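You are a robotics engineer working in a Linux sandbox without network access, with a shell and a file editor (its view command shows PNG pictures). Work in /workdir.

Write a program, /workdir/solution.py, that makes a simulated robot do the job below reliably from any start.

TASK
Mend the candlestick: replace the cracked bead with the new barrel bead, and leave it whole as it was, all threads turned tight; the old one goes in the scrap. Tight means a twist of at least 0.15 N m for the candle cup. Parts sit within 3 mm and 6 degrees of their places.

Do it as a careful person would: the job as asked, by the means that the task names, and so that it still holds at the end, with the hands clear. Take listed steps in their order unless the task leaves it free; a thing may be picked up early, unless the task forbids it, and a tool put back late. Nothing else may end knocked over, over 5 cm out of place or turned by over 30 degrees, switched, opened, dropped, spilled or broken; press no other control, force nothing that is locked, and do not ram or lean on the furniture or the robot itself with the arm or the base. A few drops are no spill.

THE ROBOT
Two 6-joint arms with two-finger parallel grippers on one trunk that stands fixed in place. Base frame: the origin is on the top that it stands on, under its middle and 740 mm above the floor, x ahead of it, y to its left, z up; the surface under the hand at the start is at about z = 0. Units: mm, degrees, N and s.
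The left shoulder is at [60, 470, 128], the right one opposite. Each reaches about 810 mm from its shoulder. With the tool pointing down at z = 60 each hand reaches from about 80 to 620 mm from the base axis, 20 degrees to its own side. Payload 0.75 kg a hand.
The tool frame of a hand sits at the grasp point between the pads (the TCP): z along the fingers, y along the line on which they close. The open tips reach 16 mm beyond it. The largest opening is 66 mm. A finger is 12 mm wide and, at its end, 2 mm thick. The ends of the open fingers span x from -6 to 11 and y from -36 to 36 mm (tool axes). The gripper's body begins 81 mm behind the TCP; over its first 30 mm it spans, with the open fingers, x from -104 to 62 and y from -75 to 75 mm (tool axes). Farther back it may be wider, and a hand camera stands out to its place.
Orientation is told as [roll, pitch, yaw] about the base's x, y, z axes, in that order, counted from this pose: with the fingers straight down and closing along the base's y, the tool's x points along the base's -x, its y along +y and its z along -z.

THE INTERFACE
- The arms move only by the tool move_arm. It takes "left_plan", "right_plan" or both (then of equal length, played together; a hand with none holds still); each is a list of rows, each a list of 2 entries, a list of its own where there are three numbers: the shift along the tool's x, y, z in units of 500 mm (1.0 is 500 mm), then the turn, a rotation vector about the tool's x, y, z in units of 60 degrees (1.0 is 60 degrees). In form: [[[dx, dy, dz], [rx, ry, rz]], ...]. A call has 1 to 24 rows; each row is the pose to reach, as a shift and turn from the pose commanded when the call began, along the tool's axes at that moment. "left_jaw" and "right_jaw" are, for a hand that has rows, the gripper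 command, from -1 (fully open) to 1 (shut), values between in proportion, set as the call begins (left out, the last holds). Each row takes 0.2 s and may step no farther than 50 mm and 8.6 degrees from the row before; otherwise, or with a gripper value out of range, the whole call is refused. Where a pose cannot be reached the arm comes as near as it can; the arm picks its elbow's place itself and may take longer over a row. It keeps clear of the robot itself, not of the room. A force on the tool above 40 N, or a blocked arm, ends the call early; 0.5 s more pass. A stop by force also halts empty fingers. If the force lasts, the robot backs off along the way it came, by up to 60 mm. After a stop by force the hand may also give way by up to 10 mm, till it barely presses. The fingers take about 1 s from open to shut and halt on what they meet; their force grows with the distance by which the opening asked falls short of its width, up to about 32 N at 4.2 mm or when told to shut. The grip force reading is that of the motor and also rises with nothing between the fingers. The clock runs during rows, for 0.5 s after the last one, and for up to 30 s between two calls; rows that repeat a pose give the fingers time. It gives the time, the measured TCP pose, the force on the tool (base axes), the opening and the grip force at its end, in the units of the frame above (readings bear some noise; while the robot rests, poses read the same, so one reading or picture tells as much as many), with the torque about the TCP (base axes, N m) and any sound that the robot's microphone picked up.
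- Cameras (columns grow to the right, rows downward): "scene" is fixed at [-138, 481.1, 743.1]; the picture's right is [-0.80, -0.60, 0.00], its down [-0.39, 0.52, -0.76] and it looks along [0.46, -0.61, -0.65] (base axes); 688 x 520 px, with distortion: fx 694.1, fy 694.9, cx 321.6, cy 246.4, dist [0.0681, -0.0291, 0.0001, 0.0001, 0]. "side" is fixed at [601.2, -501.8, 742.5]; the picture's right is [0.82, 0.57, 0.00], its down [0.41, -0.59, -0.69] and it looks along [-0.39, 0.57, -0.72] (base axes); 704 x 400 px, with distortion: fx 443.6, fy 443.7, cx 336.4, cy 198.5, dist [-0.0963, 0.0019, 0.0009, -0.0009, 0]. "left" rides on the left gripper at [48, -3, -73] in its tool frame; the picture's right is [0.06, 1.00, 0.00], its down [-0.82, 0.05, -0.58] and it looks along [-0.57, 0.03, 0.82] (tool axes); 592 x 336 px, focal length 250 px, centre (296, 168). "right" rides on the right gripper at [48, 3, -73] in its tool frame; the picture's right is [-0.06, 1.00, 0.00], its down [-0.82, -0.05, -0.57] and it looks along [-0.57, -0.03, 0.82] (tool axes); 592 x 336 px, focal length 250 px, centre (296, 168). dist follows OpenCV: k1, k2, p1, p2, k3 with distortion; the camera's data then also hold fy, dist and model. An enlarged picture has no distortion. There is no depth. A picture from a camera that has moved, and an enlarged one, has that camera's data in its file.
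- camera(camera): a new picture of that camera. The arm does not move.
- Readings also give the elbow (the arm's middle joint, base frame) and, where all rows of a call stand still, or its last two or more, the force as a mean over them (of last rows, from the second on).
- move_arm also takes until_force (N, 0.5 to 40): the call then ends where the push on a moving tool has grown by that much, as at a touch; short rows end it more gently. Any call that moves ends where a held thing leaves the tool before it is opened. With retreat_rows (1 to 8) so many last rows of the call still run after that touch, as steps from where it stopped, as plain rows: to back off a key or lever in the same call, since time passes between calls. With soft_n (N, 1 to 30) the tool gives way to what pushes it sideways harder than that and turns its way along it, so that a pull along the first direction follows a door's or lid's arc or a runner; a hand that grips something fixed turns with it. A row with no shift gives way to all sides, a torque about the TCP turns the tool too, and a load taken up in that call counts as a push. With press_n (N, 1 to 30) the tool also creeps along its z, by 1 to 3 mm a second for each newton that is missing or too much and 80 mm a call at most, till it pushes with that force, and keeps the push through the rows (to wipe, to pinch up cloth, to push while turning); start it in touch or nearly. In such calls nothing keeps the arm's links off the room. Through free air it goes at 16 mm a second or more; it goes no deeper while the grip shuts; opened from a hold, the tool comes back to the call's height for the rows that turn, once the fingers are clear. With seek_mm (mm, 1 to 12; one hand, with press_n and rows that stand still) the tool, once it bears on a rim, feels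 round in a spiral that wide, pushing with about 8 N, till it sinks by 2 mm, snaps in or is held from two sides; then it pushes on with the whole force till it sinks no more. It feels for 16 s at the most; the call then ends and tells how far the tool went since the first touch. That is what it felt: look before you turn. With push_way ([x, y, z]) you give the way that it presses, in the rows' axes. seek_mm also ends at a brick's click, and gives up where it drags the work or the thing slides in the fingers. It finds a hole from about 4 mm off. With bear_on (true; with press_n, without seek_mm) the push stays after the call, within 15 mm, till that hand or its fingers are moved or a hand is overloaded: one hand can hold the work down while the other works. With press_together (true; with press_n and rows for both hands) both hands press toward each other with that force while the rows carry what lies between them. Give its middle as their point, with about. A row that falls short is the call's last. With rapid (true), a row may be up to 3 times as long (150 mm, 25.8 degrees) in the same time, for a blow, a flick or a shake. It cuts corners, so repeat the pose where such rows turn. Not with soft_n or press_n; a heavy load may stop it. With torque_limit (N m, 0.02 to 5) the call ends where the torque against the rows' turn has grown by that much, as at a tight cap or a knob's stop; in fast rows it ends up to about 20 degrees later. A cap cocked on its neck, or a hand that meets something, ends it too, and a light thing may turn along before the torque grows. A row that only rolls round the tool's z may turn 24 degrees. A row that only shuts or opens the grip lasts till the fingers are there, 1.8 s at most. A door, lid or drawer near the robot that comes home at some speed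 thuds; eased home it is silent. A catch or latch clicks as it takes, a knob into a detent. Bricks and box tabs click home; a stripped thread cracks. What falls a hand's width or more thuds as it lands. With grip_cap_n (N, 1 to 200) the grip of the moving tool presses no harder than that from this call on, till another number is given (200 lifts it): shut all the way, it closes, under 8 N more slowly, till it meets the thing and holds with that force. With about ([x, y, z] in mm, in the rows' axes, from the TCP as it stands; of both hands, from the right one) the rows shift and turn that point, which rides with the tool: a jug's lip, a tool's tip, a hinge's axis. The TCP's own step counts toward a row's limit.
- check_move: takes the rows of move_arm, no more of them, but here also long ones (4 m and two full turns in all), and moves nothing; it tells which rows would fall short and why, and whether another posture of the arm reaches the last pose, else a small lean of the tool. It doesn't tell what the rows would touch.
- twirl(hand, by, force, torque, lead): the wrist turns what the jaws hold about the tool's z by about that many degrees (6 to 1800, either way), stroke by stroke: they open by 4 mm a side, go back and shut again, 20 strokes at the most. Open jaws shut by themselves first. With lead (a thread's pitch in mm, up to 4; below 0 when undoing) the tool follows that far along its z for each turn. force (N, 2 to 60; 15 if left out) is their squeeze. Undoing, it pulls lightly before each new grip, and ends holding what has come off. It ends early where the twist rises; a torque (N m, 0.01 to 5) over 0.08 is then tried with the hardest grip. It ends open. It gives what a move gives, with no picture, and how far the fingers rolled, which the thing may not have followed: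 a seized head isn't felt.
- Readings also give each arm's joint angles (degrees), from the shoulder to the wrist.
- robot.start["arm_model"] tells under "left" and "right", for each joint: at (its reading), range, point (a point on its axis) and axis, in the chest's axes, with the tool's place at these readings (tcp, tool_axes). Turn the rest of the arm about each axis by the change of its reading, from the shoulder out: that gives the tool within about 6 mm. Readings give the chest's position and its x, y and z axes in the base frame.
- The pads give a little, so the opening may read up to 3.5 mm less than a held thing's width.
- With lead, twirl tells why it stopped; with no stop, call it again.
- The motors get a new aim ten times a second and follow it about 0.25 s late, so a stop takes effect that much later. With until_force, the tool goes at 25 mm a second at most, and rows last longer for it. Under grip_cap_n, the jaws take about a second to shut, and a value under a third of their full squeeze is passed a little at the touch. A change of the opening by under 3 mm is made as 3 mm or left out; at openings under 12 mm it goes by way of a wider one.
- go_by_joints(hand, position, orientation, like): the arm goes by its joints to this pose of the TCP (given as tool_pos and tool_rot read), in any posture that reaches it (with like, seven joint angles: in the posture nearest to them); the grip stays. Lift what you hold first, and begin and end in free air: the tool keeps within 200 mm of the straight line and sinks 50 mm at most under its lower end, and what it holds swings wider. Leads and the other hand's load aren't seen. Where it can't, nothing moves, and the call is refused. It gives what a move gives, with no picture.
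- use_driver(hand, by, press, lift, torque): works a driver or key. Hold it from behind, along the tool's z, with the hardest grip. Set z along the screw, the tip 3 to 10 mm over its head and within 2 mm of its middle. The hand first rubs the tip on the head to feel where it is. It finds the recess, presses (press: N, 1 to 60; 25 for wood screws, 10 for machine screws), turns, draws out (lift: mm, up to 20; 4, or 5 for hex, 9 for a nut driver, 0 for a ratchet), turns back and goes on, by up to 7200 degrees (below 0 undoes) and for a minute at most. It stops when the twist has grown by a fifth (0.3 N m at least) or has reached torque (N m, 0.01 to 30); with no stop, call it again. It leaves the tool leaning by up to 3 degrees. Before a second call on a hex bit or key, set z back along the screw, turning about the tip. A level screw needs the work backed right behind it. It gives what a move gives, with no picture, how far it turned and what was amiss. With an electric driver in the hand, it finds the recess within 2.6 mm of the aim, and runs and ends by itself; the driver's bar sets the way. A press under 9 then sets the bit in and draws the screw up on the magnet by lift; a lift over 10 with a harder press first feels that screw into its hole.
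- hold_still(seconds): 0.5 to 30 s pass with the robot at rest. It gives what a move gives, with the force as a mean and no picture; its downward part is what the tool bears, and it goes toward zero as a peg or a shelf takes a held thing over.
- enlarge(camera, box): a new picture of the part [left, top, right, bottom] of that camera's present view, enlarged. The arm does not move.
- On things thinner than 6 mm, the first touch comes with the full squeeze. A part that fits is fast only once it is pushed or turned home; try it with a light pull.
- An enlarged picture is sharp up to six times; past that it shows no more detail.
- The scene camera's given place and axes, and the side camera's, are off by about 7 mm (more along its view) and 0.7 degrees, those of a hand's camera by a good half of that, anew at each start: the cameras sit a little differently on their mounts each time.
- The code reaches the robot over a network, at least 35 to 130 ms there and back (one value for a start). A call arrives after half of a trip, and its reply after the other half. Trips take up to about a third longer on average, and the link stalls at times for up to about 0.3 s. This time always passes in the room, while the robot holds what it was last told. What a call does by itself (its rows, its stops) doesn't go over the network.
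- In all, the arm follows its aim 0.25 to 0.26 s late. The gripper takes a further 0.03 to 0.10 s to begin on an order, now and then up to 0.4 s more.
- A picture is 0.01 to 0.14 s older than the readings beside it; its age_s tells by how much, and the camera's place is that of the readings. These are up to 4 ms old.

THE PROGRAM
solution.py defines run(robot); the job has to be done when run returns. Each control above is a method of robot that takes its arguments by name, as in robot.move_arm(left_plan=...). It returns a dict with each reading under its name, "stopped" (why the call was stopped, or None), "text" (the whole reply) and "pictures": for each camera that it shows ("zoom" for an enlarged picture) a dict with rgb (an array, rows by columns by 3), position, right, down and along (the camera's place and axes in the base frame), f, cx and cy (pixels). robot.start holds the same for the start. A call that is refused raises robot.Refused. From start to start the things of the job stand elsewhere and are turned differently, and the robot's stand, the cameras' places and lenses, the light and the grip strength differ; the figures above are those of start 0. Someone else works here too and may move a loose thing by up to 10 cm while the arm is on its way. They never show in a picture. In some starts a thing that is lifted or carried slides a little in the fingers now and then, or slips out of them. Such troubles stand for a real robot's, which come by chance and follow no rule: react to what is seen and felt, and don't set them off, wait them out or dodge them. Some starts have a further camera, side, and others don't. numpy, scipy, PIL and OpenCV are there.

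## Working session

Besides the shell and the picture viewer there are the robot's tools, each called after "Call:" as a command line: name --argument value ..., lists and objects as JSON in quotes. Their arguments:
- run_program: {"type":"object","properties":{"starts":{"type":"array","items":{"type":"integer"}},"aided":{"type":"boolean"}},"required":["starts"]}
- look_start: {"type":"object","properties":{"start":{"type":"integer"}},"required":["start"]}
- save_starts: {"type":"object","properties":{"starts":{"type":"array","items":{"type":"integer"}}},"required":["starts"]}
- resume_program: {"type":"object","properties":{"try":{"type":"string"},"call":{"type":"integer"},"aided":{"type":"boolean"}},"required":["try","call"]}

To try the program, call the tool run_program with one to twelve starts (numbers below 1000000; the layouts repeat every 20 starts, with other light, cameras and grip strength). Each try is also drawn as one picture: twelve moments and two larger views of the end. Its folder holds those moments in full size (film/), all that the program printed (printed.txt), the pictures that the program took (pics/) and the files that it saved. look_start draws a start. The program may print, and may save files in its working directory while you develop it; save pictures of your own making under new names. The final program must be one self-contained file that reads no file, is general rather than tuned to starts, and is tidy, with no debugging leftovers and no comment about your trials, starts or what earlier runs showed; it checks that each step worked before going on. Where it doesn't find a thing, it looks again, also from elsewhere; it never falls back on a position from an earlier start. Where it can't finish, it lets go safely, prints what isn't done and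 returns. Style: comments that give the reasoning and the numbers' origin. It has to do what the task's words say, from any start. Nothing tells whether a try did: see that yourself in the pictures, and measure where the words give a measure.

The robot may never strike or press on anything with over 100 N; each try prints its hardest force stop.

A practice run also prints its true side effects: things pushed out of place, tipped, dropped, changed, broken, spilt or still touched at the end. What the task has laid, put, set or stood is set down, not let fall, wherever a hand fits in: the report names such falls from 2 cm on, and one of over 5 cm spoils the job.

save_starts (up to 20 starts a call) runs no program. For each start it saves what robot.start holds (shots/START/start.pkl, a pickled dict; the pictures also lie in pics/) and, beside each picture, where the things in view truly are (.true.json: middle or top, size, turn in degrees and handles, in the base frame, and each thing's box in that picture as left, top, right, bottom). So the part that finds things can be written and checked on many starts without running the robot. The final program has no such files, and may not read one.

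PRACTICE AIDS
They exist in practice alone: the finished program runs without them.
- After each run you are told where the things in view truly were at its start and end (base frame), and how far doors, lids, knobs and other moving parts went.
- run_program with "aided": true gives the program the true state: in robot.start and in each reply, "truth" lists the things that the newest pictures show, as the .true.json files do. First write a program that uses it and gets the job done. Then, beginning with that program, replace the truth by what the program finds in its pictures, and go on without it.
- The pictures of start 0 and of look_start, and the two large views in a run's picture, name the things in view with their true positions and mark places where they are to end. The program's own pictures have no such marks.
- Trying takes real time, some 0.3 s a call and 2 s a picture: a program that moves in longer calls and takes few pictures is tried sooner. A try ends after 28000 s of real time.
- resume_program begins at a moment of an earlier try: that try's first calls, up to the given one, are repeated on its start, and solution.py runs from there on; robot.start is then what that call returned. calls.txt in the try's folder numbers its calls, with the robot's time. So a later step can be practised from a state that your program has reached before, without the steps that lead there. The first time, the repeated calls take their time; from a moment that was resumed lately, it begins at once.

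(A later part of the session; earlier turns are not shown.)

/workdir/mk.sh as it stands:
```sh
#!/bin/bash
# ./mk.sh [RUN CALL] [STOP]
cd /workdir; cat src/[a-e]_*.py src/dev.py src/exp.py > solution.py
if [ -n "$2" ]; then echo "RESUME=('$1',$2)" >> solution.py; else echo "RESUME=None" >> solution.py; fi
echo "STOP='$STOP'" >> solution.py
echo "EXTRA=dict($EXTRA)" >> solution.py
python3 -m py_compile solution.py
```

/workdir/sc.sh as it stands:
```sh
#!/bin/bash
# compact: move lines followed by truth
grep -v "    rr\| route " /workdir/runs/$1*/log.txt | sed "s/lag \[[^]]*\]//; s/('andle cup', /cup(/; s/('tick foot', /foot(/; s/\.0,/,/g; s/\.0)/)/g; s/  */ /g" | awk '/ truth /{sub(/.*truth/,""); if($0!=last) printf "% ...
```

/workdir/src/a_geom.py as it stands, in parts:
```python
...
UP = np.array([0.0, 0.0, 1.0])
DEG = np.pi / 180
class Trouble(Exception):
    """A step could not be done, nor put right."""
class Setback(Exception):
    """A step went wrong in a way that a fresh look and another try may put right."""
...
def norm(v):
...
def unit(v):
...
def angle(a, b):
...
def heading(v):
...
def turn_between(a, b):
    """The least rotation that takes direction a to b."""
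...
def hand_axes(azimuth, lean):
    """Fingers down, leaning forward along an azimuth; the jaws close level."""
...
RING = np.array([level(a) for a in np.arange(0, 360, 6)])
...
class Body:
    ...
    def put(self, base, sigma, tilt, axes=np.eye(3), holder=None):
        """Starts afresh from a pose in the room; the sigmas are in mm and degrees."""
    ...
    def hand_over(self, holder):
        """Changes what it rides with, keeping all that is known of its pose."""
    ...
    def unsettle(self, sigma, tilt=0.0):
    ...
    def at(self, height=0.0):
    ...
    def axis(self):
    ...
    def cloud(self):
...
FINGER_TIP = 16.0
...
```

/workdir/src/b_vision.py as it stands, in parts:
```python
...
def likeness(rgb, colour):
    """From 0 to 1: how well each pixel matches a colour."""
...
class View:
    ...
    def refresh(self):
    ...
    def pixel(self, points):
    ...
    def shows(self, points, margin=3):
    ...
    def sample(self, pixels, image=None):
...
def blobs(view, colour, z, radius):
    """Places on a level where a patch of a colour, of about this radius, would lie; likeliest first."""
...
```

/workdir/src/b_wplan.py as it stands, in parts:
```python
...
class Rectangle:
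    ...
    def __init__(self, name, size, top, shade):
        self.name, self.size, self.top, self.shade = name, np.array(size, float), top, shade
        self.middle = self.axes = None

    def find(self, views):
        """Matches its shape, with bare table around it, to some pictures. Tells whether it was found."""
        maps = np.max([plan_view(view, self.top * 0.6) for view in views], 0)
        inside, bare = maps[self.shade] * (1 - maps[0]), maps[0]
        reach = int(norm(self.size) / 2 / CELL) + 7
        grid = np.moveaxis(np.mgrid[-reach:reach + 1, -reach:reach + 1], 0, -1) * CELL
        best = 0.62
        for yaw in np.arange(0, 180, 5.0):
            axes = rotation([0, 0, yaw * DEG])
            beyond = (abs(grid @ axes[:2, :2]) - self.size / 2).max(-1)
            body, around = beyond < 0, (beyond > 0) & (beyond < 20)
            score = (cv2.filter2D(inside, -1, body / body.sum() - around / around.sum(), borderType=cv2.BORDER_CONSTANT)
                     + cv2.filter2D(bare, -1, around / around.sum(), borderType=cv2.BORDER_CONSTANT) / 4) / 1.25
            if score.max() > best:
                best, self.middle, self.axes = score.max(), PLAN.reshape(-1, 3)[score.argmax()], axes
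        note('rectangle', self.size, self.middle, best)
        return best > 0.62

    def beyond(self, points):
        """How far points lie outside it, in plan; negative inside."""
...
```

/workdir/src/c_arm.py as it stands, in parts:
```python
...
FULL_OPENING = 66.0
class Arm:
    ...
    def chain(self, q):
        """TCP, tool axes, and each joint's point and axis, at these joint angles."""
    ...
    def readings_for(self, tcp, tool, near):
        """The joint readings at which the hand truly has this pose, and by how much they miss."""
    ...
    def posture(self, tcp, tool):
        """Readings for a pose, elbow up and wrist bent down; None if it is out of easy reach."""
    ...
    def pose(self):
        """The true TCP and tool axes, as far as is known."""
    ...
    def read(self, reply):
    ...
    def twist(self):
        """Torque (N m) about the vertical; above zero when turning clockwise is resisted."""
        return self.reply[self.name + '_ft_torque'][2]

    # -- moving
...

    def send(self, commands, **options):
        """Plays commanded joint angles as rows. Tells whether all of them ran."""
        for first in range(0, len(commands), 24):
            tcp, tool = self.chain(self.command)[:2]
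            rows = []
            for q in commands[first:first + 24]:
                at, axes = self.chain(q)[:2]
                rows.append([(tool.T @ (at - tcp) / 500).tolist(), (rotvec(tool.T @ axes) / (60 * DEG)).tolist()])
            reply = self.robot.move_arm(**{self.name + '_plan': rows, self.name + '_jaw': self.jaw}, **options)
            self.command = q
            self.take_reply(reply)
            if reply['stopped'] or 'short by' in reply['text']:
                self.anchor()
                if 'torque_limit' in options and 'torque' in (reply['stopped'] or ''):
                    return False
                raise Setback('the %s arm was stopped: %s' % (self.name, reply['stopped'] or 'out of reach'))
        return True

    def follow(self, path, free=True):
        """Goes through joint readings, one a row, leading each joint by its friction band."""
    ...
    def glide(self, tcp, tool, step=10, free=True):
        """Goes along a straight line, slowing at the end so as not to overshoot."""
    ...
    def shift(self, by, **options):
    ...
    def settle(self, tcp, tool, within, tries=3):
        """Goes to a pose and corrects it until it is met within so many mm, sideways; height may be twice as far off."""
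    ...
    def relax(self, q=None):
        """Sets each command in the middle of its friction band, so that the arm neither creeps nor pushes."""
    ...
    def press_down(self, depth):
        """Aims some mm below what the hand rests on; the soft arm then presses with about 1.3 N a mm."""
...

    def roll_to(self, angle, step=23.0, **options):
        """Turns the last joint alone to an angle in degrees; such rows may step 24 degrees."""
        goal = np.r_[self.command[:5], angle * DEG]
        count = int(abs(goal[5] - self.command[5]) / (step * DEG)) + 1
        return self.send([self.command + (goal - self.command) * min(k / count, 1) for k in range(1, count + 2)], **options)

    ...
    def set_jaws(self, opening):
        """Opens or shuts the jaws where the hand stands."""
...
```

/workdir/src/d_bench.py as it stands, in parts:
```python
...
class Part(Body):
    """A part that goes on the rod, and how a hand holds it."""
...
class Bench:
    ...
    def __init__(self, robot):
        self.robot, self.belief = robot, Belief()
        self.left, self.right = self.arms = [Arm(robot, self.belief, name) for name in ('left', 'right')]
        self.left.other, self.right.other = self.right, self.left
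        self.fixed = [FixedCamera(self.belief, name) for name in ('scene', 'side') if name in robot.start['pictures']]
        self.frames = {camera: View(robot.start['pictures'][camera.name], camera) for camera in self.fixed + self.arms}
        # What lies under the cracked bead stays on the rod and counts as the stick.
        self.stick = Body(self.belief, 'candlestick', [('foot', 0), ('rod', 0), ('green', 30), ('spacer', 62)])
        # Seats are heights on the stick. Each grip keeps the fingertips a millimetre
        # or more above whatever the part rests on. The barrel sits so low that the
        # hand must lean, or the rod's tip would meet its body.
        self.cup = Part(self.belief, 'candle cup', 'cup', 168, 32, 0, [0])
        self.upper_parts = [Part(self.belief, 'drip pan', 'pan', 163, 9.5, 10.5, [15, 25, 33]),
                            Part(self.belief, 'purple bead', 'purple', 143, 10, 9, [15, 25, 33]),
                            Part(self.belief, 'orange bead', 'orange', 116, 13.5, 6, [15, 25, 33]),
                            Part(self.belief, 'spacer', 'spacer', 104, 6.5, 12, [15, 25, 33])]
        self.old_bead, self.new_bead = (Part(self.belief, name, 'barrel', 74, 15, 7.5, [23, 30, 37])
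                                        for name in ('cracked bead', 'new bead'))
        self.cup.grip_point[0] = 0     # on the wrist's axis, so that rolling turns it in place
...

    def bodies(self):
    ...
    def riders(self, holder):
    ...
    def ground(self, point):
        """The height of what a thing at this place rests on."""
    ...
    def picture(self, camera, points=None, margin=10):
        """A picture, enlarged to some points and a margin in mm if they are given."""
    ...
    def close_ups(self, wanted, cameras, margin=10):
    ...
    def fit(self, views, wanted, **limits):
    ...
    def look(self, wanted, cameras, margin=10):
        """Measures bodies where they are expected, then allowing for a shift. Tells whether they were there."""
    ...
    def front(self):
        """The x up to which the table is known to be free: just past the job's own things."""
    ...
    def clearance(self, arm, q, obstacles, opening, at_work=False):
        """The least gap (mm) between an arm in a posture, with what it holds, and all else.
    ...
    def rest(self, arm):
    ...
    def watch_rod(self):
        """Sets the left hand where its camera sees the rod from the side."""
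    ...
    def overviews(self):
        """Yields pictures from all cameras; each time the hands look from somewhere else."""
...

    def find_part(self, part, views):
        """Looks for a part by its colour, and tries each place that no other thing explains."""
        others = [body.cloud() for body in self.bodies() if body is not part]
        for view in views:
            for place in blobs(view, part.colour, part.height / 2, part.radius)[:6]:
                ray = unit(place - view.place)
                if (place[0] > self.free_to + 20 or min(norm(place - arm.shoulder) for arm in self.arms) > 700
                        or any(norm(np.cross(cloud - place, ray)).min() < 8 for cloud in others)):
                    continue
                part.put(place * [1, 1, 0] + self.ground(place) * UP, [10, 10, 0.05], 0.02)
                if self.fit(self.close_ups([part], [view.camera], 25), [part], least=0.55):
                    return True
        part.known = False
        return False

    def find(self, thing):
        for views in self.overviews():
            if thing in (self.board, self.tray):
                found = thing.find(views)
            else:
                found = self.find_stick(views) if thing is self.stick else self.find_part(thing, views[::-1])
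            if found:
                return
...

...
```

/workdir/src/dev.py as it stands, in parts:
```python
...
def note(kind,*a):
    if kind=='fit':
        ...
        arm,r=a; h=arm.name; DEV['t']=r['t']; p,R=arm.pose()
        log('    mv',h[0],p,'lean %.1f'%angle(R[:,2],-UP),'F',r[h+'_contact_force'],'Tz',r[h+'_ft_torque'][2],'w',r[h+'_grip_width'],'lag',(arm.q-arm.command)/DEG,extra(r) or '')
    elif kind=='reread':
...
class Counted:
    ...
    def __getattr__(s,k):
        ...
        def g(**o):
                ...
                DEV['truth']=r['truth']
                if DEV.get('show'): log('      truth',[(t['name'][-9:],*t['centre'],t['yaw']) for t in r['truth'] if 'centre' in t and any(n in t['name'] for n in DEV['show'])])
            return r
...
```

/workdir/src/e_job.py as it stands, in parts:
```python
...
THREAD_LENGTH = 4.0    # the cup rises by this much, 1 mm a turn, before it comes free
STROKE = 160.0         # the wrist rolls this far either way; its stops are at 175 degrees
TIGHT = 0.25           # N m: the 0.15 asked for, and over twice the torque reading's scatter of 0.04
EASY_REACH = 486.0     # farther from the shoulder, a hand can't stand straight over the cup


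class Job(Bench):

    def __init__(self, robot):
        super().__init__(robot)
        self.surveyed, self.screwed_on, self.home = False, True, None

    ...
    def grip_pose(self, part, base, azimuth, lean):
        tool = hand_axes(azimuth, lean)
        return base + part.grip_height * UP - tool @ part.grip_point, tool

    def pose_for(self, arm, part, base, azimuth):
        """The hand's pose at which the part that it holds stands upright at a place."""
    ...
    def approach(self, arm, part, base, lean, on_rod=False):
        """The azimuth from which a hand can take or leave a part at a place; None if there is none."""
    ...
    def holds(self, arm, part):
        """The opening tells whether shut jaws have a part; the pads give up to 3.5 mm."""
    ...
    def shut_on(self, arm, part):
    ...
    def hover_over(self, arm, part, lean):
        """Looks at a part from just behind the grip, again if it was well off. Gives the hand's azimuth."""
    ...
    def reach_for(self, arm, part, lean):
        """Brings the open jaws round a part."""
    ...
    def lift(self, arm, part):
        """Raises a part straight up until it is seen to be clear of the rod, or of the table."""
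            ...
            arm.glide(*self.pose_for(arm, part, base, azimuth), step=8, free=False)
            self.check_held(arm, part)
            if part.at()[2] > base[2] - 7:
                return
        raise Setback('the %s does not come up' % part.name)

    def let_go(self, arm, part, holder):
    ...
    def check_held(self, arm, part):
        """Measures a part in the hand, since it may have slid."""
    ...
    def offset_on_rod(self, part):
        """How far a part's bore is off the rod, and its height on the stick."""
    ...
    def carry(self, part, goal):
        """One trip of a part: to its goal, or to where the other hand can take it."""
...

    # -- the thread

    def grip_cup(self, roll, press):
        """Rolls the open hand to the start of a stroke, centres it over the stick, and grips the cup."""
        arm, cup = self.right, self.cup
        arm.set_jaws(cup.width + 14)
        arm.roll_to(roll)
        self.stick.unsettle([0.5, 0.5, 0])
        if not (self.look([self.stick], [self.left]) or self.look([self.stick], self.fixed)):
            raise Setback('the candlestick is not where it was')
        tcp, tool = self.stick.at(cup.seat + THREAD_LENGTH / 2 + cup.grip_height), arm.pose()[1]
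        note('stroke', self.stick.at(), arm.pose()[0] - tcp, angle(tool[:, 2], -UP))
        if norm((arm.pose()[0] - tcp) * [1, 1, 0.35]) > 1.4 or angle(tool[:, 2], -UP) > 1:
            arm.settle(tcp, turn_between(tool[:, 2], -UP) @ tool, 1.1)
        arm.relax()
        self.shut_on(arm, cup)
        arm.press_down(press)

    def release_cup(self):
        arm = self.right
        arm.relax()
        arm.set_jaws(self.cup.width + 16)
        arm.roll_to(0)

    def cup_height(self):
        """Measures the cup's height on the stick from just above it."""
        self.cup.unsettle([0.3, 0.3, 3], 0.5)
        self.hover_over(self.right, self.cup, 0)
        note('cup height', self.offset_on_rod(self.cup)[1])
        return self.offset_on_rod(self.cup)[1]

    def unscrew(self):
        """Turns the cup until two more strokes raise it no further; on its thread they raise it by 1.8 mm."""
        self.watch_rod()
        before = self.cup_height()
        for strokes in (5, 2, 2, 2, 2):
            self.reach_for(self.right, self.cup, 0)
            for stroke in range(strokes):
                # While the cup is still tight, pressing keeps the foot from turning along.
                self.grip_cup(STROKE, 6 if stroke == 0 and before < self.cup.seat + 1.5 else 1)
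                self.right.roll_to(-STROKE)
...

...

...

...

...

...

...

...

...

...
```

```bash
cd /workdir && cp -r src src_bak_021 && python3 - <<'E'
import re
s=open('src/e_job.py').read()

# ---- constants
s=s.replace('''STROKE = 160.0         # the wrist rolls this far either way; its stops are at 175 degrees
TIGHT = 0.25           # N m: the 0.15 asked for, and over twice the torque reading's scatter of 0.04
EASY_REACH = 486.0     # farther from the shoulder, a hand can't stand straight over the cup
''','''TIGHT = 0.25           # N m: the 0.15 asked for, and over twice the torque reading's scatter of 0.04
# The hand's lean on the cup and its stroke to either side, in degrees. Straight down, the wrist alone
# turns (its stops are at 175). Where the arm can't reach so, it leans and swings round the cup's axis.
STROKES = ((0, 160), (20, 66), (27, 66), (34, 66), (40, 55))
''')
s=s.replace("self.surveyed, self.screwed_on, self.home = False, True, None","self.surveyed, self.screwed_on, self.checked = False, True, False")
s=s.replace('''        tool = hand_axes(azimuth, lean)
        return base + part.grip_height * UP - tool @ part.grip_point, tool
''','''        """The hand's pose for taking a part; the lowest corner of a fingertip stays above its underside."""
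        tool = hand_axes(azimuth, lean)
        corner = tool @ (np.array([11, 0, FINGER_TIP]) - part.grip_point)
        return base + max(part.grip_height, 0.6 - corner[2]) * UP - tool @ part.grip_point, tool
''')

a=s.index("    # -- the thread"); 
s=s[:a]+'''    # -- the thread

    def on_cup(self, turn, depth=0.0):
        """The hand's pose round the cup, turned clockwise by some degrees from the arm's own bearing."""
        tcp = self.stick.at(self.cup.seat + THREAD_LENGTH / 2 + self.cup.grip_height - depth)
        return tcp, hand_axes(heading(tcp - self.right.shoulder) - turn, self.lean)

    def choose_stroke(self):
        arm, cup = self.right, self.cup
        obstacles = self.obstacles(arm, [self.stick, self.left])
        for self.lean, self.stroke in STROKES:
            postures = [arm.posture(*self.on_cup(turn)) for turn in (-self.stroke, 0, self.stroke)]
            if (all(q is not None and self.clearance(arm, q, obstacles, FULL_OPENING, at_work=True) > 10 for q in postures)
                    and self.approach(arm, cup, cup.at(), self.lean, on_rod=True) is not None):
                return
        raise Trouble('the candle cup is out of reach')

    def wind_to(self, turn, depth=0.0):
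        """Turns the hand about the cup's axis, aiming some mm too deep if it is to press."""
        arm = self.right
        if self.lean == 0:
            return arm.roll_to(turn)
        now = heading(self.stick.at() - arm.shoulder) - heading(np.cross(arm.pose()[1][:, 1], UP))
        path = [arm.q]
        for step in np.linspace(now, turn, int(abs(turn - now) / 6) + 2)[1:]:
            path.append(arm.readings_for(*self.on_cup(step, depth), path[-1])[0])
        arm.follow(path[1:], free=depth == 0)

    def grip_cup(self, turn, depth):
        """Turns the open hand to the start of a stroke, centres it over the stick, and grips the cup."""
        arm, cup = self.right, self.cup
        if arm.jaw == 1:
            self.release_cup()
        self.wind_to(turn)
        self.stick.unsettle([0.5, 0.5, 0])
        cup.unsettle([0.1, 0.1, 0.6])
        if not (self.look([self.stick], [self.left] + [arm] * (self.lean > 0)) or self.look([self.stick], self.fixed)):
            raise Setback('the candlestick is not where it was')
        (tcp, tool), (at, axes) = self.on_cup(turn), arm.pose()
        note('stroke', self.stick.at(), at - tcp, angle(tool[:, 2], axes[:, 2]), self.offset_on_rod(cup)[1])
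        if norm((at - tcp) * [1, 1, 0.35]) > 1.4 or angle(tool[:, 2], axes[:, 2]) > 1:
            arm.settle(tcp, turn_between(axes[:, 2], tool[:, 2]) @ axes, 1.1)
        arm.relax()
        self.shut_on(arm, cup)
        arm.press_down(depth)

    def release_cup(self):
        self.right.relax()
        self.right.set_jaws(self.cup.width + 16)

    def cup_height(self):
        """Lets go of the cup, and measures its height on the stick from just above it."""
        if self.right.jaw == 1:
            self.release_cup()
            self.wind_to(0)
        self.cup.unsettle([0.3, 0.3, 3], 0.5)
        self.hover_over(self.right, self.cup, self.lean)
        note('cup height', self.offset_on_rod(self.cup)[1])
        return self.offset_on_rod(self.cup)[1]

    def unscrew(self):
        """Turns the cup until 1.8 more turns raise it no further; on its thread they raise it by 1.8 mm."""
        self.choose_stroke()
        self.watch_rod()
        before = self.cup_height()
        for turns in (4.4, 1.75, 1.75, 1.75, 1.75):
            self.reach_for(self.right, self.cup, self.lean)
            for stroke in range(int(np.ceil(turns * 180 / self.stroke))):
                # While the cup is still tight, pressing keeps the foot from turning along.
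                depth = 6 if stroke == 0 and before < self.cup.seat + 1.5 else 1
                self.grip_cup(self.stroke, depth)
                self.wind_to(-self.stroke, depth)
            height = self.cup_height()
            if height > self.cup.seat + THREAD_LENGTH / 2 and height - before < 0.9:
                self.screwed_on = False
                return
            before = height
        raise Setback('the cup does not come loose')

    def screw_tight(self):
        """Screws the cup down in steps of about 20 degrees, pressing so that the foot stays, until the twist is there."""
        arm, twists = self.right, []
        self.choose_stroke()
        self.watch_rod()
        self.reach_for(arm, self.cup, self.lean)
        turns = np.linspace(-self.stroke, self.stroke, round(self.stroke / 10) + 1)
        for step in range(int(2 * THREAD_LENGTH * 360 / 20)):
            k = step % (len(turns) - 1)
            if k == 0:
                self.grip_cup(turns[0], 6)
            self.wind_to(turns[k + 1], 6)
            twists.append(arm.twist())
            # What the wrist reads while the cup still runs freely is its own friction.
            friction = np.median(twists[:-3]) if step > 8 else 0.12
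            note('twist', turns[k + 1], twists[-1], twists[-1] - friction, arm.pose()[0] - self.on_cup(0)[0])
            if step > 1 and np.mean(twists[-3:]) - friction > TIGHT:
                break
        else:
            raise Setback('the cup does not get tight')
        if self.cup_height() > self.cup.seat + 1.6:
            raise Setback('the cup is tight but not down on the pan')
        self.screwed_on = True

    # -- setbacks

    def back_off(self, arm):
        """Gets a hand out from among things: straight up if it has a part, else open and back along its fingers."""
        for part in self.riders(arm):
            if self.holds(arm, part):
                return self.lift(arm, part)
            part.hand_over(None)
            part.known = False
        arm.set_jaws(min(FULL_OPENING, max(arm.opening, 52)) if arm.jaw == 1 else (1 - arm.jaw) * FULL_OPENING / 2)
        if self.clearance(arm, arm.q, self.obstacles(arm), arm.opening) < 15:
            arm.shift(-25 * arm.pose()[1][:, 2])

    def take_stock(self):
        """Gets the hands clear and finds out afresh where everything is."""
        for arm in self.arms:
            self.back_off(arm)
        for arm in self.arms:
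            if not self.riders(arm):
                self.rest(arm)
        cameras = self.fixed + [arm for arm in self.arms if not self.riders(arm)]
        if not self.look([self.stick], cameras):
            self.find(self.stick)
        if not self.tray.known:
            self.find(self.tray)
        for part in self.parts:
            if not part.known:
                self.find_lost(part)
        self.free_to = max(self.free_to, self.front())

    def find_lost(self, part):
        """A part that slips over the rod mostly slides back to its seat; else it is sought on the table."""
        last = part.at()
        if self.offset_on_rod(part)[0] < 30 and all(other.seat < part.seat for other in self.riders(self.stick)):
            self.watch_rod()
            seat = part.seat + THREAD_LENGTH * (part is self.cup)
            part.put(self.stick.at(seat), [1, 1, 1.2], 1, holder=self.stick)
            if self.fit(self.close_ups([self.stick], self.fixed + [self.left]), [self.stick, part], least=0.45):
                return
            part.put(last, 1, 1)
            part.known = False
        self.find(part)

    # -- the order of work

    def scrapped(self):
        return self.old_bead.holder is None and self.tray.beyond(self.old_bead.at(15)) < -10

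    def check_work(self):
        """Looks at the mended stick part by part, and at the bead in the tray."""
        self.rest(self.right)
        self.watch_rod()
        for part in self.riders(self.stick):
            part.unsettle(0.3, 0.3)
        self.stick.unsettle([0.4, 0.4, 0])
        if not self.look([self.stick] + self.riders(self.stick), self.arms + self.fixed):
            raise Setback('the mended candlestick is not seen whole')
        for part in self.riders(self.stick):
            off, height = self.offset_on_rod(part)
            note('final', part.name, off, height - part.seat)
            if off > 3 or abs(height - part.seat) > 3:
                raise Trouble('the %s is off its place' % part.name)
        views = next(self.overviews())
        self.tray.find(views)
        self.old_bead.known = self.look([self.old_bead], self.arms + self.fixed)
        if not (self.tray.known and self.old_bead.known):
            raise Setback('the cracked bead is not seen in the scrap')
        self.checked = self.scrapped()

    def next_step(self):
        """What is to be done next follows from how things stand, so the job can go on after any setback."""
        if not self.surveyed:
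            return 'look over the table', self.survey
        if self.old_bead.holder is self.stick:
            if self.screwed_on:
                return 'unscrew the candle cup', self.unscrew
            for part in [self.cup] + self.upper_parts:
                if part.holder is not None:
                    return 'take off the ' + part.name, lambda: self.carry(part, self.board)
        if not self.scrapped():
            return 'put the cracked bead in the scrap', lambda: self.carry(self.old_bead, self.tray)
        for part in [self.new_bead] + self.upper_parts[::-1] + [self.cup]:
            if part.holder is not self.stick:
                return 'put on the ' + part.name, lambda: self.carry(part, self.stick)
        if not self.screwed_on:
            return 'screw the candle cup tight', self.screw_tight
        if not self.checked:
            return 'check the work', self.check_work
        return None, None
'''
s=s.replace('''        self.check_held(arm, part)
        arm.glide(*self.pose_for(arm, part, place + 6 * UP, azimuth))
''','''        self.check_held(arm, part)
        if self.tray.beyond(place) < 0 and not self.tray.lies_round(place, self.picture(arm)):
            raise Setback('the scrap tray is not where it was')
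        arm.glide(*self.pose_for(arm, part, place + 6 * UP, azimuth))
''')
open('src/e_job.py','w').write(s)

s=open('src/b_wplan.py').read()
s=s.replace("        self.middle = self.axes = None\n","        self.middle, self.axes, self.known = None, None, False\n")
s=s.replace('''        return best > 0.62

''','''        self.known = best > 0.62
        return self.known

    def lies_round(self, place, view):
        """Whether the tray's red is seen all round a place on its floor, where no finger or bead hides it."""
        ring = (place + np.arange(20, 33, 4)[:, None, None] * RING).reshape(-1, 3)
        rgb = view.sample(view.pixel(ring[view.shows(ring)])[None])
        red = likeness(rgb, 'red') > 0.5
        bare = (rgb.max(2) > 100) & (likeness(rgb, 'blue') < 0.2) & ~red
        note('tray', red.sum(), bare.sum())
        self.known = red.sum() > 3 * bare.sum() + 10
        return self.known

''')
open('src/b_wplan.py','w').write(s)

s=open('src/c_arm.py').read()
s=s.replace('''        """Torque (N m) about the vertical; above zero when turning clockwise is resisted."""
        return self.reply[self.name + '_ft_torque'][2]
''','''        """Torque (N m) about the vertical, from the last joint alone, as the others' friction is far greater.

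        It is above zero when turning clockwise is resisted.
        """
        along = self.chain(self.q)[1][:, 2]
        return along @ self.reply[self.name + '_ft_torque'] / along[2]
''')
s=s.replace('''    def send(self, commands, **options):
        """Plays commanded joint angles as rows. Tells whether all of them ran."""''','''    def send(self, commands):
        """Plays commanded joint angles as rows."""''')
s=s.replace("self.name + '_jaw': self.jaw}, **options)","self.name + '_jaw': self.jaw})")
s=s.replace('''                if 'torque_limit' in options and 'torque' in (reply['stopped'] or ''):
                    return False
''','')
s=s.replace('''reply['stopped'] or 'out of reach'))
        return True
''','''reply['stopped'] or 'out of reach'))
''')
s=s.replace('''    def roll_to(self, angle, step=23.0, **options):''','''    def roll_to(self, angle):''')
s=s.replace('''(step * DEG)) + 1
        return self.send([self.command + (goal - self.command) * min(k / count, 1) for k in range(1, count + 2)], **options)''','''(23 * DEG)) + 1
        self.send([self.command + (goal - self.command) * min(k / count, 1) for k in range(1, count + 2)])''')
open('src/c_arm.py','w').write(s)

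s=open('src/d_bench.py').read()
s=s.replace("self.cup = Part(self.belief, 'candle cup', 'cup', 168, 32, 0, [0])","self.cup = Part(self.belief, 'candle cup', 'cup', 168, 32, 0, [0, 15, 25, 33, 40])")
s=s.replace("[15, 25, 33])","[15, 25, 33, 40])").replace("[23, 30, 37]","[29, 36, 43]")
a=s.index("    def find_part("); b=s.index("    def find(self, thing)")
s=s[:a]+'''    def find_part(self, part, views):
        """Looks for a part by its colour, and tries the places that no other thing explains, nearest first."""
        others, last = [body.cloud() for body in self.bodies() if body is not part], part.at()
        places = [(place, view) for view in views for place in blobs(view, part.colour, part.height / 2, part.radius)[:6]
                  if min(norm(place - arm.shoulder) for arm in self.arms) < 700
                  and all(norm(np.cross(cloud - place, unit(place - view.place))).min() > 8 for cloud in others)]
        if self.surveyed:
            places.sort(key=lambda option: norm(option[0] - last) // 60)
        for place, view in places:
            part.put(place * [1, 1, 0] + self.ground(place) * UP, [10, 10, 0.05], 0.02)
            if not self.fit(self.close_ups([part], [view.camera], 25), [part], least=0.55):
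                continue
            # Out there it may be a picture on the leaflet, which a second camera would see elsewhere.
            seconds = [other.camera for other in views if other is not view and other.refresh().shows(part.at(), 20)]
            if place[0] < self.free_to + 20 or any(self.fit(self.close_ups([part], [camera]), [part], least=0.55)
                                                   for camera in seconds):
                return True
        part.put(last, 1, 1)
        part.known = False
        return False

'''+s[b:]
open('src/d_bench.py','w').write(s)
E
sed -i "s/'Tz',r\[h+'_ft_torque'\]\[2\]/'Tz',float(arm.twist())/" src/dev.py
sed -i "s/(t\['name'\]\[-9:\],\*t\['centre'\],t\['yaw'\])/(t['name'][-9:],*t['centre'],t['yaw'],t['tilt'])/" src/dev.py
STOP='take off the candle cup' EXTRA="show=['cup','foot']" ./mk.sh
```

```text
(no output)
```

Call:
run_program --starts '[1]' --aided true

```text
start 1: the program ran to its end; ended at 279 s after 154 calls; force stops 0; side effects: none; picture: runs/022_start1/film.png
truly, at the start (base frame, mm): green ball bead middle [355.0, 10.0, 46.0], turned -90.0 degrees; brass spacer middle [355.0, 10.0, 68.0], turned -90.0 degrees; barrel bead middle [321.0, 133.0, 15.0], turned 75.0 degrees; brass spacer middle [355.0, 10.0, 110.0], turned -90.0 degrees; orange ball bead middle [355.0, 10.0, 129.0], turned -90.0 degrees; purple cone bead middle [355.0, 10.0, 153.0], turned -90.0 degrees; drip pan middle [355.0, 10.0, 170.0], turned -90.0 degrees; candle cup middle [355.0, 10.0, 188.0], turned -90.0 degrees; cracked bead middle [355.0, 10.0, 89.0], turned -90.0 degrees; scrap top [415.0, 210.0, 4.0], turned -90.0 degrees; candlestick foot middle [355.0, 10.0, 88.0], turned -90.0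 degrees; scrap tray middle [415.0, 210.0, 11.0], turned -90.0 degrees; bead board middle [350.0, -205.0, 3.0], turned -90.0 degrees; leaflet middle [612.0, 22.0, 133.0], turned -90.0 degrees
truly, at the end (base frame, mm): green ball bead middle [386.0, 9.0, 46.0], turned -58.0 degrees; brass spacer middle [386.0, 9.0, 68.0], turned -58.0 degrees; barrel bead middle [321.0, 133.0, 15.0], turned 75.0 degrees; brass spacer middle [386.0, 9.0, 110.0], turned -58.0 degrees; orange ball bead middle [386.0, 9.0, 130.0], turned -58.0 degrees; purple cone bead middle [386.0, 9.0, 153.0], turned -58.0 degrees; drip pan middle [386.0, 10.0, 170.0], turned -128.0 degrees; candle cup middle [386.0, 10.0, 191.0], turned 152.0 degrees; cracked bead middle [386.0, 9.0, 89.0], turned -58.0 degrees; scrap top [415.0, 210.0, 4.0], turned -90.0 degrees; bead board middle [350.0, -205.0, 3.0], turned -90.0 degrees; scrap tray middle [415.0, 210.0, 11.0], turned -90.0 degrees; oval stone middle [243.0, 552.0, 14.0], turned -112.0 degrees; square stone middle [303.0, 552.0, 13.0], turned -101.0 degrees; square stone middle [243.0, 610.0, 13.0], turned -73.0 degrees; stone board middle [273.0, 610.0, 3.0], turned -90.0 degrees
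setback 261 unscrew the candle cup : the right arm cannot reach that far
setback 266 take stock : the right arm cannot reach that far
setback 268 take stock : the right arm cannot reach that far
setback 270 take stock : the right arm cannot reach that far
done 278.7 19
```

```bash
cd /workdir && ./sc.sh 022_start1 | sed -n '/unscrew/,$p' | cut -c1-210 | head -120
```

```text
[31 53] ===== unscrew the candle cup
[32 58] mv l [234.7 180.8 204.7] lean 35.9 F [1.6, -0.2, 2.2] Tz 0.06 w 66.10 
[33 59] mv l [234.2 180.9 204.2] lean 35.9 F [-1.6, -1.2, 0.1] Tz 0.09 w 66.10 
[34 64] mv r [343.7 -1.7 222.7] lean 19.7 F [6.6, 9.6, 3.9] Tz -0.02 w 52.10  [cup(355, 10, 188, -90, 0), foot(355, 10, 88, -90, 0)]
[35 64] fit [15] r ok 205/256 52/59 s22 stick [349.0 4.3 0.0] 0.0 e[-6 -6 0] t0; e cup [349.0 4.4 167.7] 0.1 e[-6 -6 0] t0
[35 64] cup height 167.74
[36 64] fit [16] r ok 208/261 54/61 s2 stick [348.7 4.3 0.0] 0.0 e[-6 -6 0] t0; e cup [348.7 4.5 167.6] 0.3 e[-6 -6 0] t0
[37 67] mv r [347.4 0.4 212.2] lean 20.2 F [-1.1, 0.1, 4.1] Tz 0.14 w 52.10 
[38 68] mv r [346.8 1.8 209.7] lean 20.1 F [-0.8, -1.5, 0.7] Tz 0.05 w 52.10 
[39 70] mv r [348.1 4.6 202.0] lean 20.3 F [0.1, 0.2, 2.3] Tz -0.09 w 52.10 
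[40 71] mv r [348.1 4.2 199.7] lean 20.1 F [1, 0.5, 1.8] Tz -0.13 w 52.10 
[40 71] reached candle cup [-0.6 -0.2 0.1]
[41 74] mv r [348.5 2.9 200.1] lean 19.9 F [-4.8, -11.4, -3.9] Tz 0.06 w 52.10 
[43 74] fit [17, 18] lr ok 359/449 s30 stick [349.5 5.8 0.0] 0.0 e[-6 -4 0] t0
[43 74] stroke [349.5 5.8 0.0] [-0.8 -3.6 -2.7] 0.44 167.78
[44 77] mv r [349.4 5.7 201.0] lean 19.9 F [-5.3, -11.1, -4.3] Tz -0.03 w 52.10 
[45 78] mv r [349.5 7.1 199.6] lean 19.7 F [3.2, 7.6, 3.7] Tz 0.04 w 52.10 
[46 79] mv r [349.4 6.4 195.5] lean 19.4 F [-3.5, -10, -5.0] Tz 0.06 w 28.30 
[47 80] mv r [349.7 6.5 195.3] lean 19.7 F [4.2, 8.3, 9.4] Tz 0.09 w 28.30 
[48 85] mv r [352.2 4.7 195.9] lean 19.8 F [-6.5, -8, -1.3] Tz -0.10 w 28.30 
[49 86] mv r [352.4 4.8 196.0] lean 20.1 F [7.8, 9.1, 6.4] Tz -0.06 w 28.30 
[50 87] mv r [352.0 4.5 195.9] lean 20.1 F [0.3, -0.8, -0.6] Tz 0.02 w 44.80 
[51 92] mv r [349.5 5.5 201.3] lean 19.8 F [-4.8, -10, -3.0] Tz 0.08 w 47.20  [cup(356, 10, 188, 42, 0), foot(356, 10, 88, -89, 0)]
[53 92] fit [19, 20] lr ok 360/449 s15 stick [350.8 6.3 0.0] 0.0 e[-5 -4 0] t0
[53 92] stroke [350.8 6.3 0.0] [-1.7 -0.8 -1.8] 0.06 167.58
[54 94] mv r [350.4 7.3 202.0] lean 20.0 F [-5.1, -11.6, -4.6] Tz -0.08 w 47.20 
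[55 95] mv r [350.8 6.9 205.5] lean 20.1 F [-5.7, -10.2, -3.9] Tz -0.04 w 47.20 
[56 96] mv r [351.2 7.1 205.6] lean 20.2 F [3.2, 7.9, 9.0] Tz 0.13 w 28.30 
[57 97] mv r [351.1 6.9 205.6] lean 20.2 F [-3.4, -6.6, -2.5] Tz 0.05 w 28.30 
[58 103] mv r [352.7 4.7 205.8] lean 20.3 F [-6.9, -8, 1.4] Tz -0.14 w 28.00 
[59 104] mv r [352.7 4.7 205.9] lean 20.3 F [2.3, 3.5, 2.6] Tz -0.01 w 28.00 
[60 105] mv r [352.7 4.7 205.9] lean 20.3 F [4.3, 4.5, 1.5] Tz -0.04 w 47.90 
[61 110] mv r [350.5 6.2 201.2] lean 19.8 F [-5.4, -10.5, -3.4] Tz 0.08 w 47.90  [cup(356, 10, 189, 172, 0), foot(356, 10, 88, -89, 0)]
[63 110] fit [21, 22] lr ok 361/449 s5 stick [351.1 6.6 -0.0] 0.0 e[-5 -3 0] t0
[63 110] stroke [351.1 6.6 -0.0] [-1.3 -0.4 -1.6] 0.39 167.79
[64 112] mv r [350.6 6.1 202.5] lean 20.2 F [-6.9, -10.8, -5.2] Tz -0.09 w 47.90 
[65 113] mv r [350.6 6.0 203.3] lean 20.2 F [-0.8, -2.5, -1.3] Tz -0.01 w 47.90 
[66 114] mv r [350.6 7.0 200.9] lean 20.3 F [5, 11.7, 6.9] Tz 0.12 w 28.70 
[67 115] mv r [350.6 6.9 200.8] lean 20.3 F [0.3, 0.1, 0.1] Tz 0.14 w 28.70 
[68 120] mv r [355.2 5.0 201.4] lean 19.9 F [-1.5, -1.8, -0.7] Tz -0.27 w 28.70 
[69 121] mv r [355.1 5.0 201.3] lean 20.0 F [-2.1, -1.5, -0.6] Tz -0.07 w 28.70 
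[70 122] mv r [355.2 5.0 201.4] lean 20.0 F [-4, -2.6, -0.4] Tz -0.02 w 47.60 
[71 128] mv r [351.6 6.5 201.9] lean 19.8 F [-2.3, -4.8, -1.2] Tz 0.13 w 47.60  [cup(359, 10, 189, -57, 0), foot(359, 10, 88, -86, 0)]
[73 128] fit [23, 24] lr ok 362/454 s30 stick [353.9 6.8 -0.0] 0.0 e[-5 -3 0] t0
[73 128] stroke [353.9 6.8 -0.0] [-2.5 -0.1 -0.7] 0.26 168.26
[74 130] mv r [353.7 7.0 202.0] lean 20.3 F [-4.1, -9, -3.2] Tz -0.04 w 47.60 
[75 131] mv r [353.5 7.5 202.5] lean 20.3 F [1.8, 4, 0.8] Tz -0.04 w 47.60 
[76 132] mv r [353.7 7.2 202.5] lean 20.3 F [0.1, 0.8, 0.7] Tz -0.02 w 28.30 
[77 133] mv r [353.6 7.2 202.5] lean 20.3 F [-2, -5.7, 1.2] Tz -0.11 w 28.30 
[78 138] mv r [358.8 4.9 203.0] lean 20.0 F [-5.4, -5.9, -0.4] Tz -0.24 w 28.00 
[79 139] mv r [359.6 5.8 202.8] lean 20.1 F [7.7, 8.6, 5.4] Tz -0.09 w 28.30 
[80 140] mv r [359.4 5.3 202.1] lean 20.1 F [6.3, 7.2, 3.8] Tz -0.00 w 48.30 
[81 146] mv r [354.2 7.3 202.0] lean 19.7 F [-3.2, -5, -2.2] Tz 0.10 w 48.30  [cup(363, 10, 189, 76, 0), foot(363, 10, 88, -81, 0)]
[83 146] fit [25, 26] lr BAD 360/459 s68 stick [358.2 7.2 -0.0] 0.0 e[-5 -3 0] t0
[83 146] fit [27, 28] lr ok 358/459 s5 stick [358.7 7.0 -0.0] 0.0 e[-4 -3 0] t0
[83 146] stroke [358.7 7.0 -0.0] [-4.8 0.7 -0.5] 0.27 168.66
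[84 149] mv r [358.1 7.2 202.0] lean 19.9 F [-5.9, -11.6, -4.3] Tz -0.11 w 48.30 
[85 150] mv r [357.9 6.7 202.5] lean 19.9 F [-2.8, -3.6, -2.4] Tz -0.02 w 48.30 
[86 151] mv r [358.8 7.7 197.0] lean 20.0 F [7.2, 12.9, 4.8] Tz 0.04 w 28.30 
[87 152] mv r [358.8 7.6 196.9] lean 20.3 F [4.5, 9.2, 5.1] Tz -0.02 w 28.30 
[88 157] mv r [362.9 6.2 197.6] lean 19.2 F [-7.6, -8.7, -6.4] Tz 0.01 w 28.30 
[89 158] mv r [362.9 6.3 197.7] lean 19.1 F [-7.6, -8.5, -7.7] Tz 0.20 w 28.30 
[90 160] mv r [362.4 5.8 202.0] lean 19.2 F [-7.9, -9.2, -4.0] Tz 0.06 w 47.60 
[91 165] mv r [358.3 6.8 201.3] lean 20.4 F [-5.5, -12.1, -4.2] Tz 0.08 w 47.60  [cup(366, 10, 190, -152, 0), foot(366, 10, 88, -78, 0)]
[93 165] fit [29, 30] lr ok 351/450 s36 stick [362.1 7.0 -0.0] 0.0 e[-4 -3 0] t0
[93 165] stroke [362.1 7.0 -0.0] [-3.5 -0.5 -1.2] 0.44 168.78
[94 167] mv r [362.0 7.2 201.5] lean 20.2 F [-6.2, -10.6, -3.4] Tz -0.11 w 47.60 
[95 168] mv r [361.7 7.7 202.8] lean 20.2 F [3.3, 5.9, 1.7] Tz -0.01 w 47.60 
[96 170] mv r [361.8 7.8 202.5] lean 20.2 F [1, 1.4, 1.4] Tz 0.02 w 28.70 
[97 170] mv r [361.9 7.9 202.5] lean 20.3 F [3, 7.9, 5.0] Tz 0.03 w 28.30 
[98 176] mv r [370.2 5.3 203.2] lean 20.2 F [8.2, 8.1, 10.1] Tz -0.27 w 28.70 
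[99 177] mv r [370.4 5.4 203.1] lean 20.1 F [-9, -8.5, -6.8] Tz 0.06 w 28.70 
[100 178] mv r [370.4 4.9 206.8] lean 20.2 F [-7.7, -8.7, -4.1] Tz 0.09 w 47.60 
[101 183] mv r [362.1 6.7 202.0] lean 19.8 F [-5.8, -9.6, -3.2] Tz 0.12 w 47.60  [cup(373, 9, 190, -19, 0), foot(373, 9, 88, -71, 0)]
[103 183] fit [31, 32] lr BAD 364/458 s157 stick [369.1 7.0 -0.0] 0.0 e[-4 -2 0] t0
[103 183] fit [33, 34] lr ok 363/457 s10 stick [370.1 6.6 -0.0] 0.0 e[-3 -2 0] t0
[103 183] stroke [370.1 6.6 -0.0] [-7.1 -0.6 -0.6] 0.48 169.21
[104 187] mv r [369.4 7.9 202.5] lean 20.0 F [-5.4, -9.2, -3.5] Tz -0.07 w 47.60 
[105 188] mv r [369.8 5.4 210.8] lean 20.1 F [-5, -9.1, -4.4] Tz -0.05 w 47.60 
[106 190] mv r [371.3 6.8 195.6] lean 19.9 F [7, 12.8, 3.7] Tz 0.05 w 47.60 
[107 191] mv r [371.4 6.7 197.1] lean 20.0 F [2.4, 3.2, 2.3] Tz -0.03 w 47.60 
[108 192] mv r [371.7 7.2 194.1] lean 20.0 F [-3.3, -8.9, -3.3] Tz -0.09 w 28.00 
[109 193] mv r [371.8 7.4 194.2] lean 20.1 F [3.1, 6.9, 4.6] Tz -0.04 w 28.00 
[110 198] mv r [371.1 6.7 195.1] lean 19.8 F [-7.2, -7.4, -7.2] Tz -0.21 w 28.00 
[111 199] mv r [371.2 6.8 195.1] lean 19.7 F [-7.1, -7.5, -5.6] Tz -0.02 w 28.00 
[112 204] mv r [371.2 6.8 190.9] lean 19.5 F [-1.6, -1.9, -2.7] Tz -0.05 w 40.90 
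[113 210] mv r [370.6 5.9 200.7] lean 19.7 F [-4.4, -10.3, -3.8] Tz 0.11 w 47.90  [cup(373, 9, 190, 111, 0), foot(373, 9, 88, -71, 0)]
[115 210] fit [35, 36] lr ok 350/448 s18 stick [371.6 6.8 -0.0] 0.0 e[-1 -2 0] t0
[115 210] stroke [371.6 6.8 -0.0] [-0.2 -1.7 -2.0] 0.50 169.89
[116 212] mv r [372.1 6.5 202.7] lean 19.8 F [-5, -9.4, -4.1] Tz -0.06 w 47.90 
[117 213] mv r [371.9 6.5 199.5] lean 19.7 F [4.5, 8.6, 3.6] Tz 0.03 w 47.90 
[118 214] mv r [372.6 7.6 194.5] lean 19.9 F [8.1, 13.6, 2.5] Tz 0.12 w 28.00 
[119 215] mv r [372.5 7.3 194.3] lean 20.0 F [1.4, 2.8, 0.5] Tz -0.02 w 27.60 
[120 220] mv r [373.4 6.6 194.8] lean 19.5 F [-7.6, -7.9, -7.5] Tz -0.06 w 27.60 
[121 221] mv r [373.7 6.9 194.9] lean 19.4 F [-6.8, -7.7, -5.9] Tz 0.17 w 27.60 
[122 222] mv r [373.6 6.5 198.2] lean 19.3 F [-6.5, -8.2, -3.2] Tz 0.05 w 47.60 
[123 227] mv r [371.9 7.7 201.8] lean 20.3 F [-4.8, -10.1, -3.5] Tz 0.07 w 47.60  [cup(373, 9, 191, -117, 0), foot(373, 9, 88, -71, 0)]
[125 227] fit [37, 38] lr ok 357/442 s18 stick [373.6 6.9 -0.0] 0.0 e[ 1 -2 0] t0
[125 227] stroke [373.6 6.9 -0.0] [-0.8 -0.2 -0.2] 0.23 170.21
[126 229] mv r [373.1 7.2 204.2] lean 20.3 F [-1.8, -3.4, -0.4] Tz 0.02 w 47.60 
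[127 230] mv r [373.3 8.2 203.9] lean 20.4 F [0.6, 1.6, 1.6] Tz 0.04 w 28.00 
[128 231] mv r [373.7 8.6 204.3] lean 20.5 F [-4.4, -8.3, 0.0] Tz 0.05 w 28.00 
[129 236] mv r [380.3 4.2 204.3] lean 20.2 F [-5.2, -5.2, -0.1] Tz -0.17 w 28.00 
[130 237] mv r [381.0 5.1 204.5] lean 20.3 F [6.1, 5.6, 6.7] Tz -0.06 w 28.00 
[131 238] mv r [381.0 5.0 204.4] lean 20.3 F [2.4, 2.9, 1.1] Tz 0.08 w 47.90 
[132 244] mv r [374.0 6.9 200.1] lean 20.2 F [-4.1, -7.7, -4.0] Tz 0.07 w 47.90  [cup(378, 9, 191, 17, 0), foot(378, 9, 88, -65, 0)]
[134 244] fit [39, 40] lr BAD 361/447 s98 stick [378.9 6.9 -0.0] 0.0 e[ 1 -2 0] t0
[134 244] fit [41, 42] lr ok 358/447 s6 stick [379.4 6.6 -0.0] 0.0 e[ 1 -2 0] t0
[134 244] stroke [379.4 6.6 -0.0] [-5.3 -0.1 -2.1] 0.07 170.69
[135 246] mv r [379.3 6.6 202.4] lean 20.0 F [-4.7, -6.9, -2.7] Tz -0.11 w 47.90 
[136 247] mv r [379.4 6.6 196.4] lean 19.8 F [3.4, 6.7, 1.3] Tz 0.06 w 47.90 
[137 249] mv r [379.1 8.1 196.8] lean 20.1 F [-1.2, -4.7, -3.8] Tz 0.01 w 28.30 
[138 250] mv r [379.2 8.0 196.6] lean 20.2 F [-3.3, -7.6, -0.1] Tz -0.05 w 28.30 
[139 255] mv r [387.9 4.9 209.4] lean 20.7 F [-2, -2.5, 2.4] Tz -0.10 w 28.30 
[140 256] mv r [387.4 4.7 198.8] lean 20.0 F [-6.8, -5, -5.3] Tz -0.03 w 28.30 
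[141 257] mv r [387.4 6.3 205.6] lean 20.2 F [-2.1, -3.1, -1.8] Tz 0.08 w 47.20 
[142 262] mv r [378.0 7.2 201.6] lean 20.0 F [-3.9, -7.5, -1.2] Tz 0.05 w 47.20  [cup(386, 10, 191, 145, 0), foot(386, 10, 88, -58, 0)]
[144 262] fit [43, 44] lr BAD 178/447 s264 stick [385.0 7.6 -0.0] 0.0 e[-1 -2 0] t0
[144 262] fit [45, 46] lr BAD 256/469 s244 stick [394.2 7.5 -0.0] 0.0 e[ 8 -2 0] t0
[146 262] fit [47, 48] ss ok 440/537 s12 stick [387.5 6.2 -0.0] 0.0 e[ 1 -4 0] t0
```

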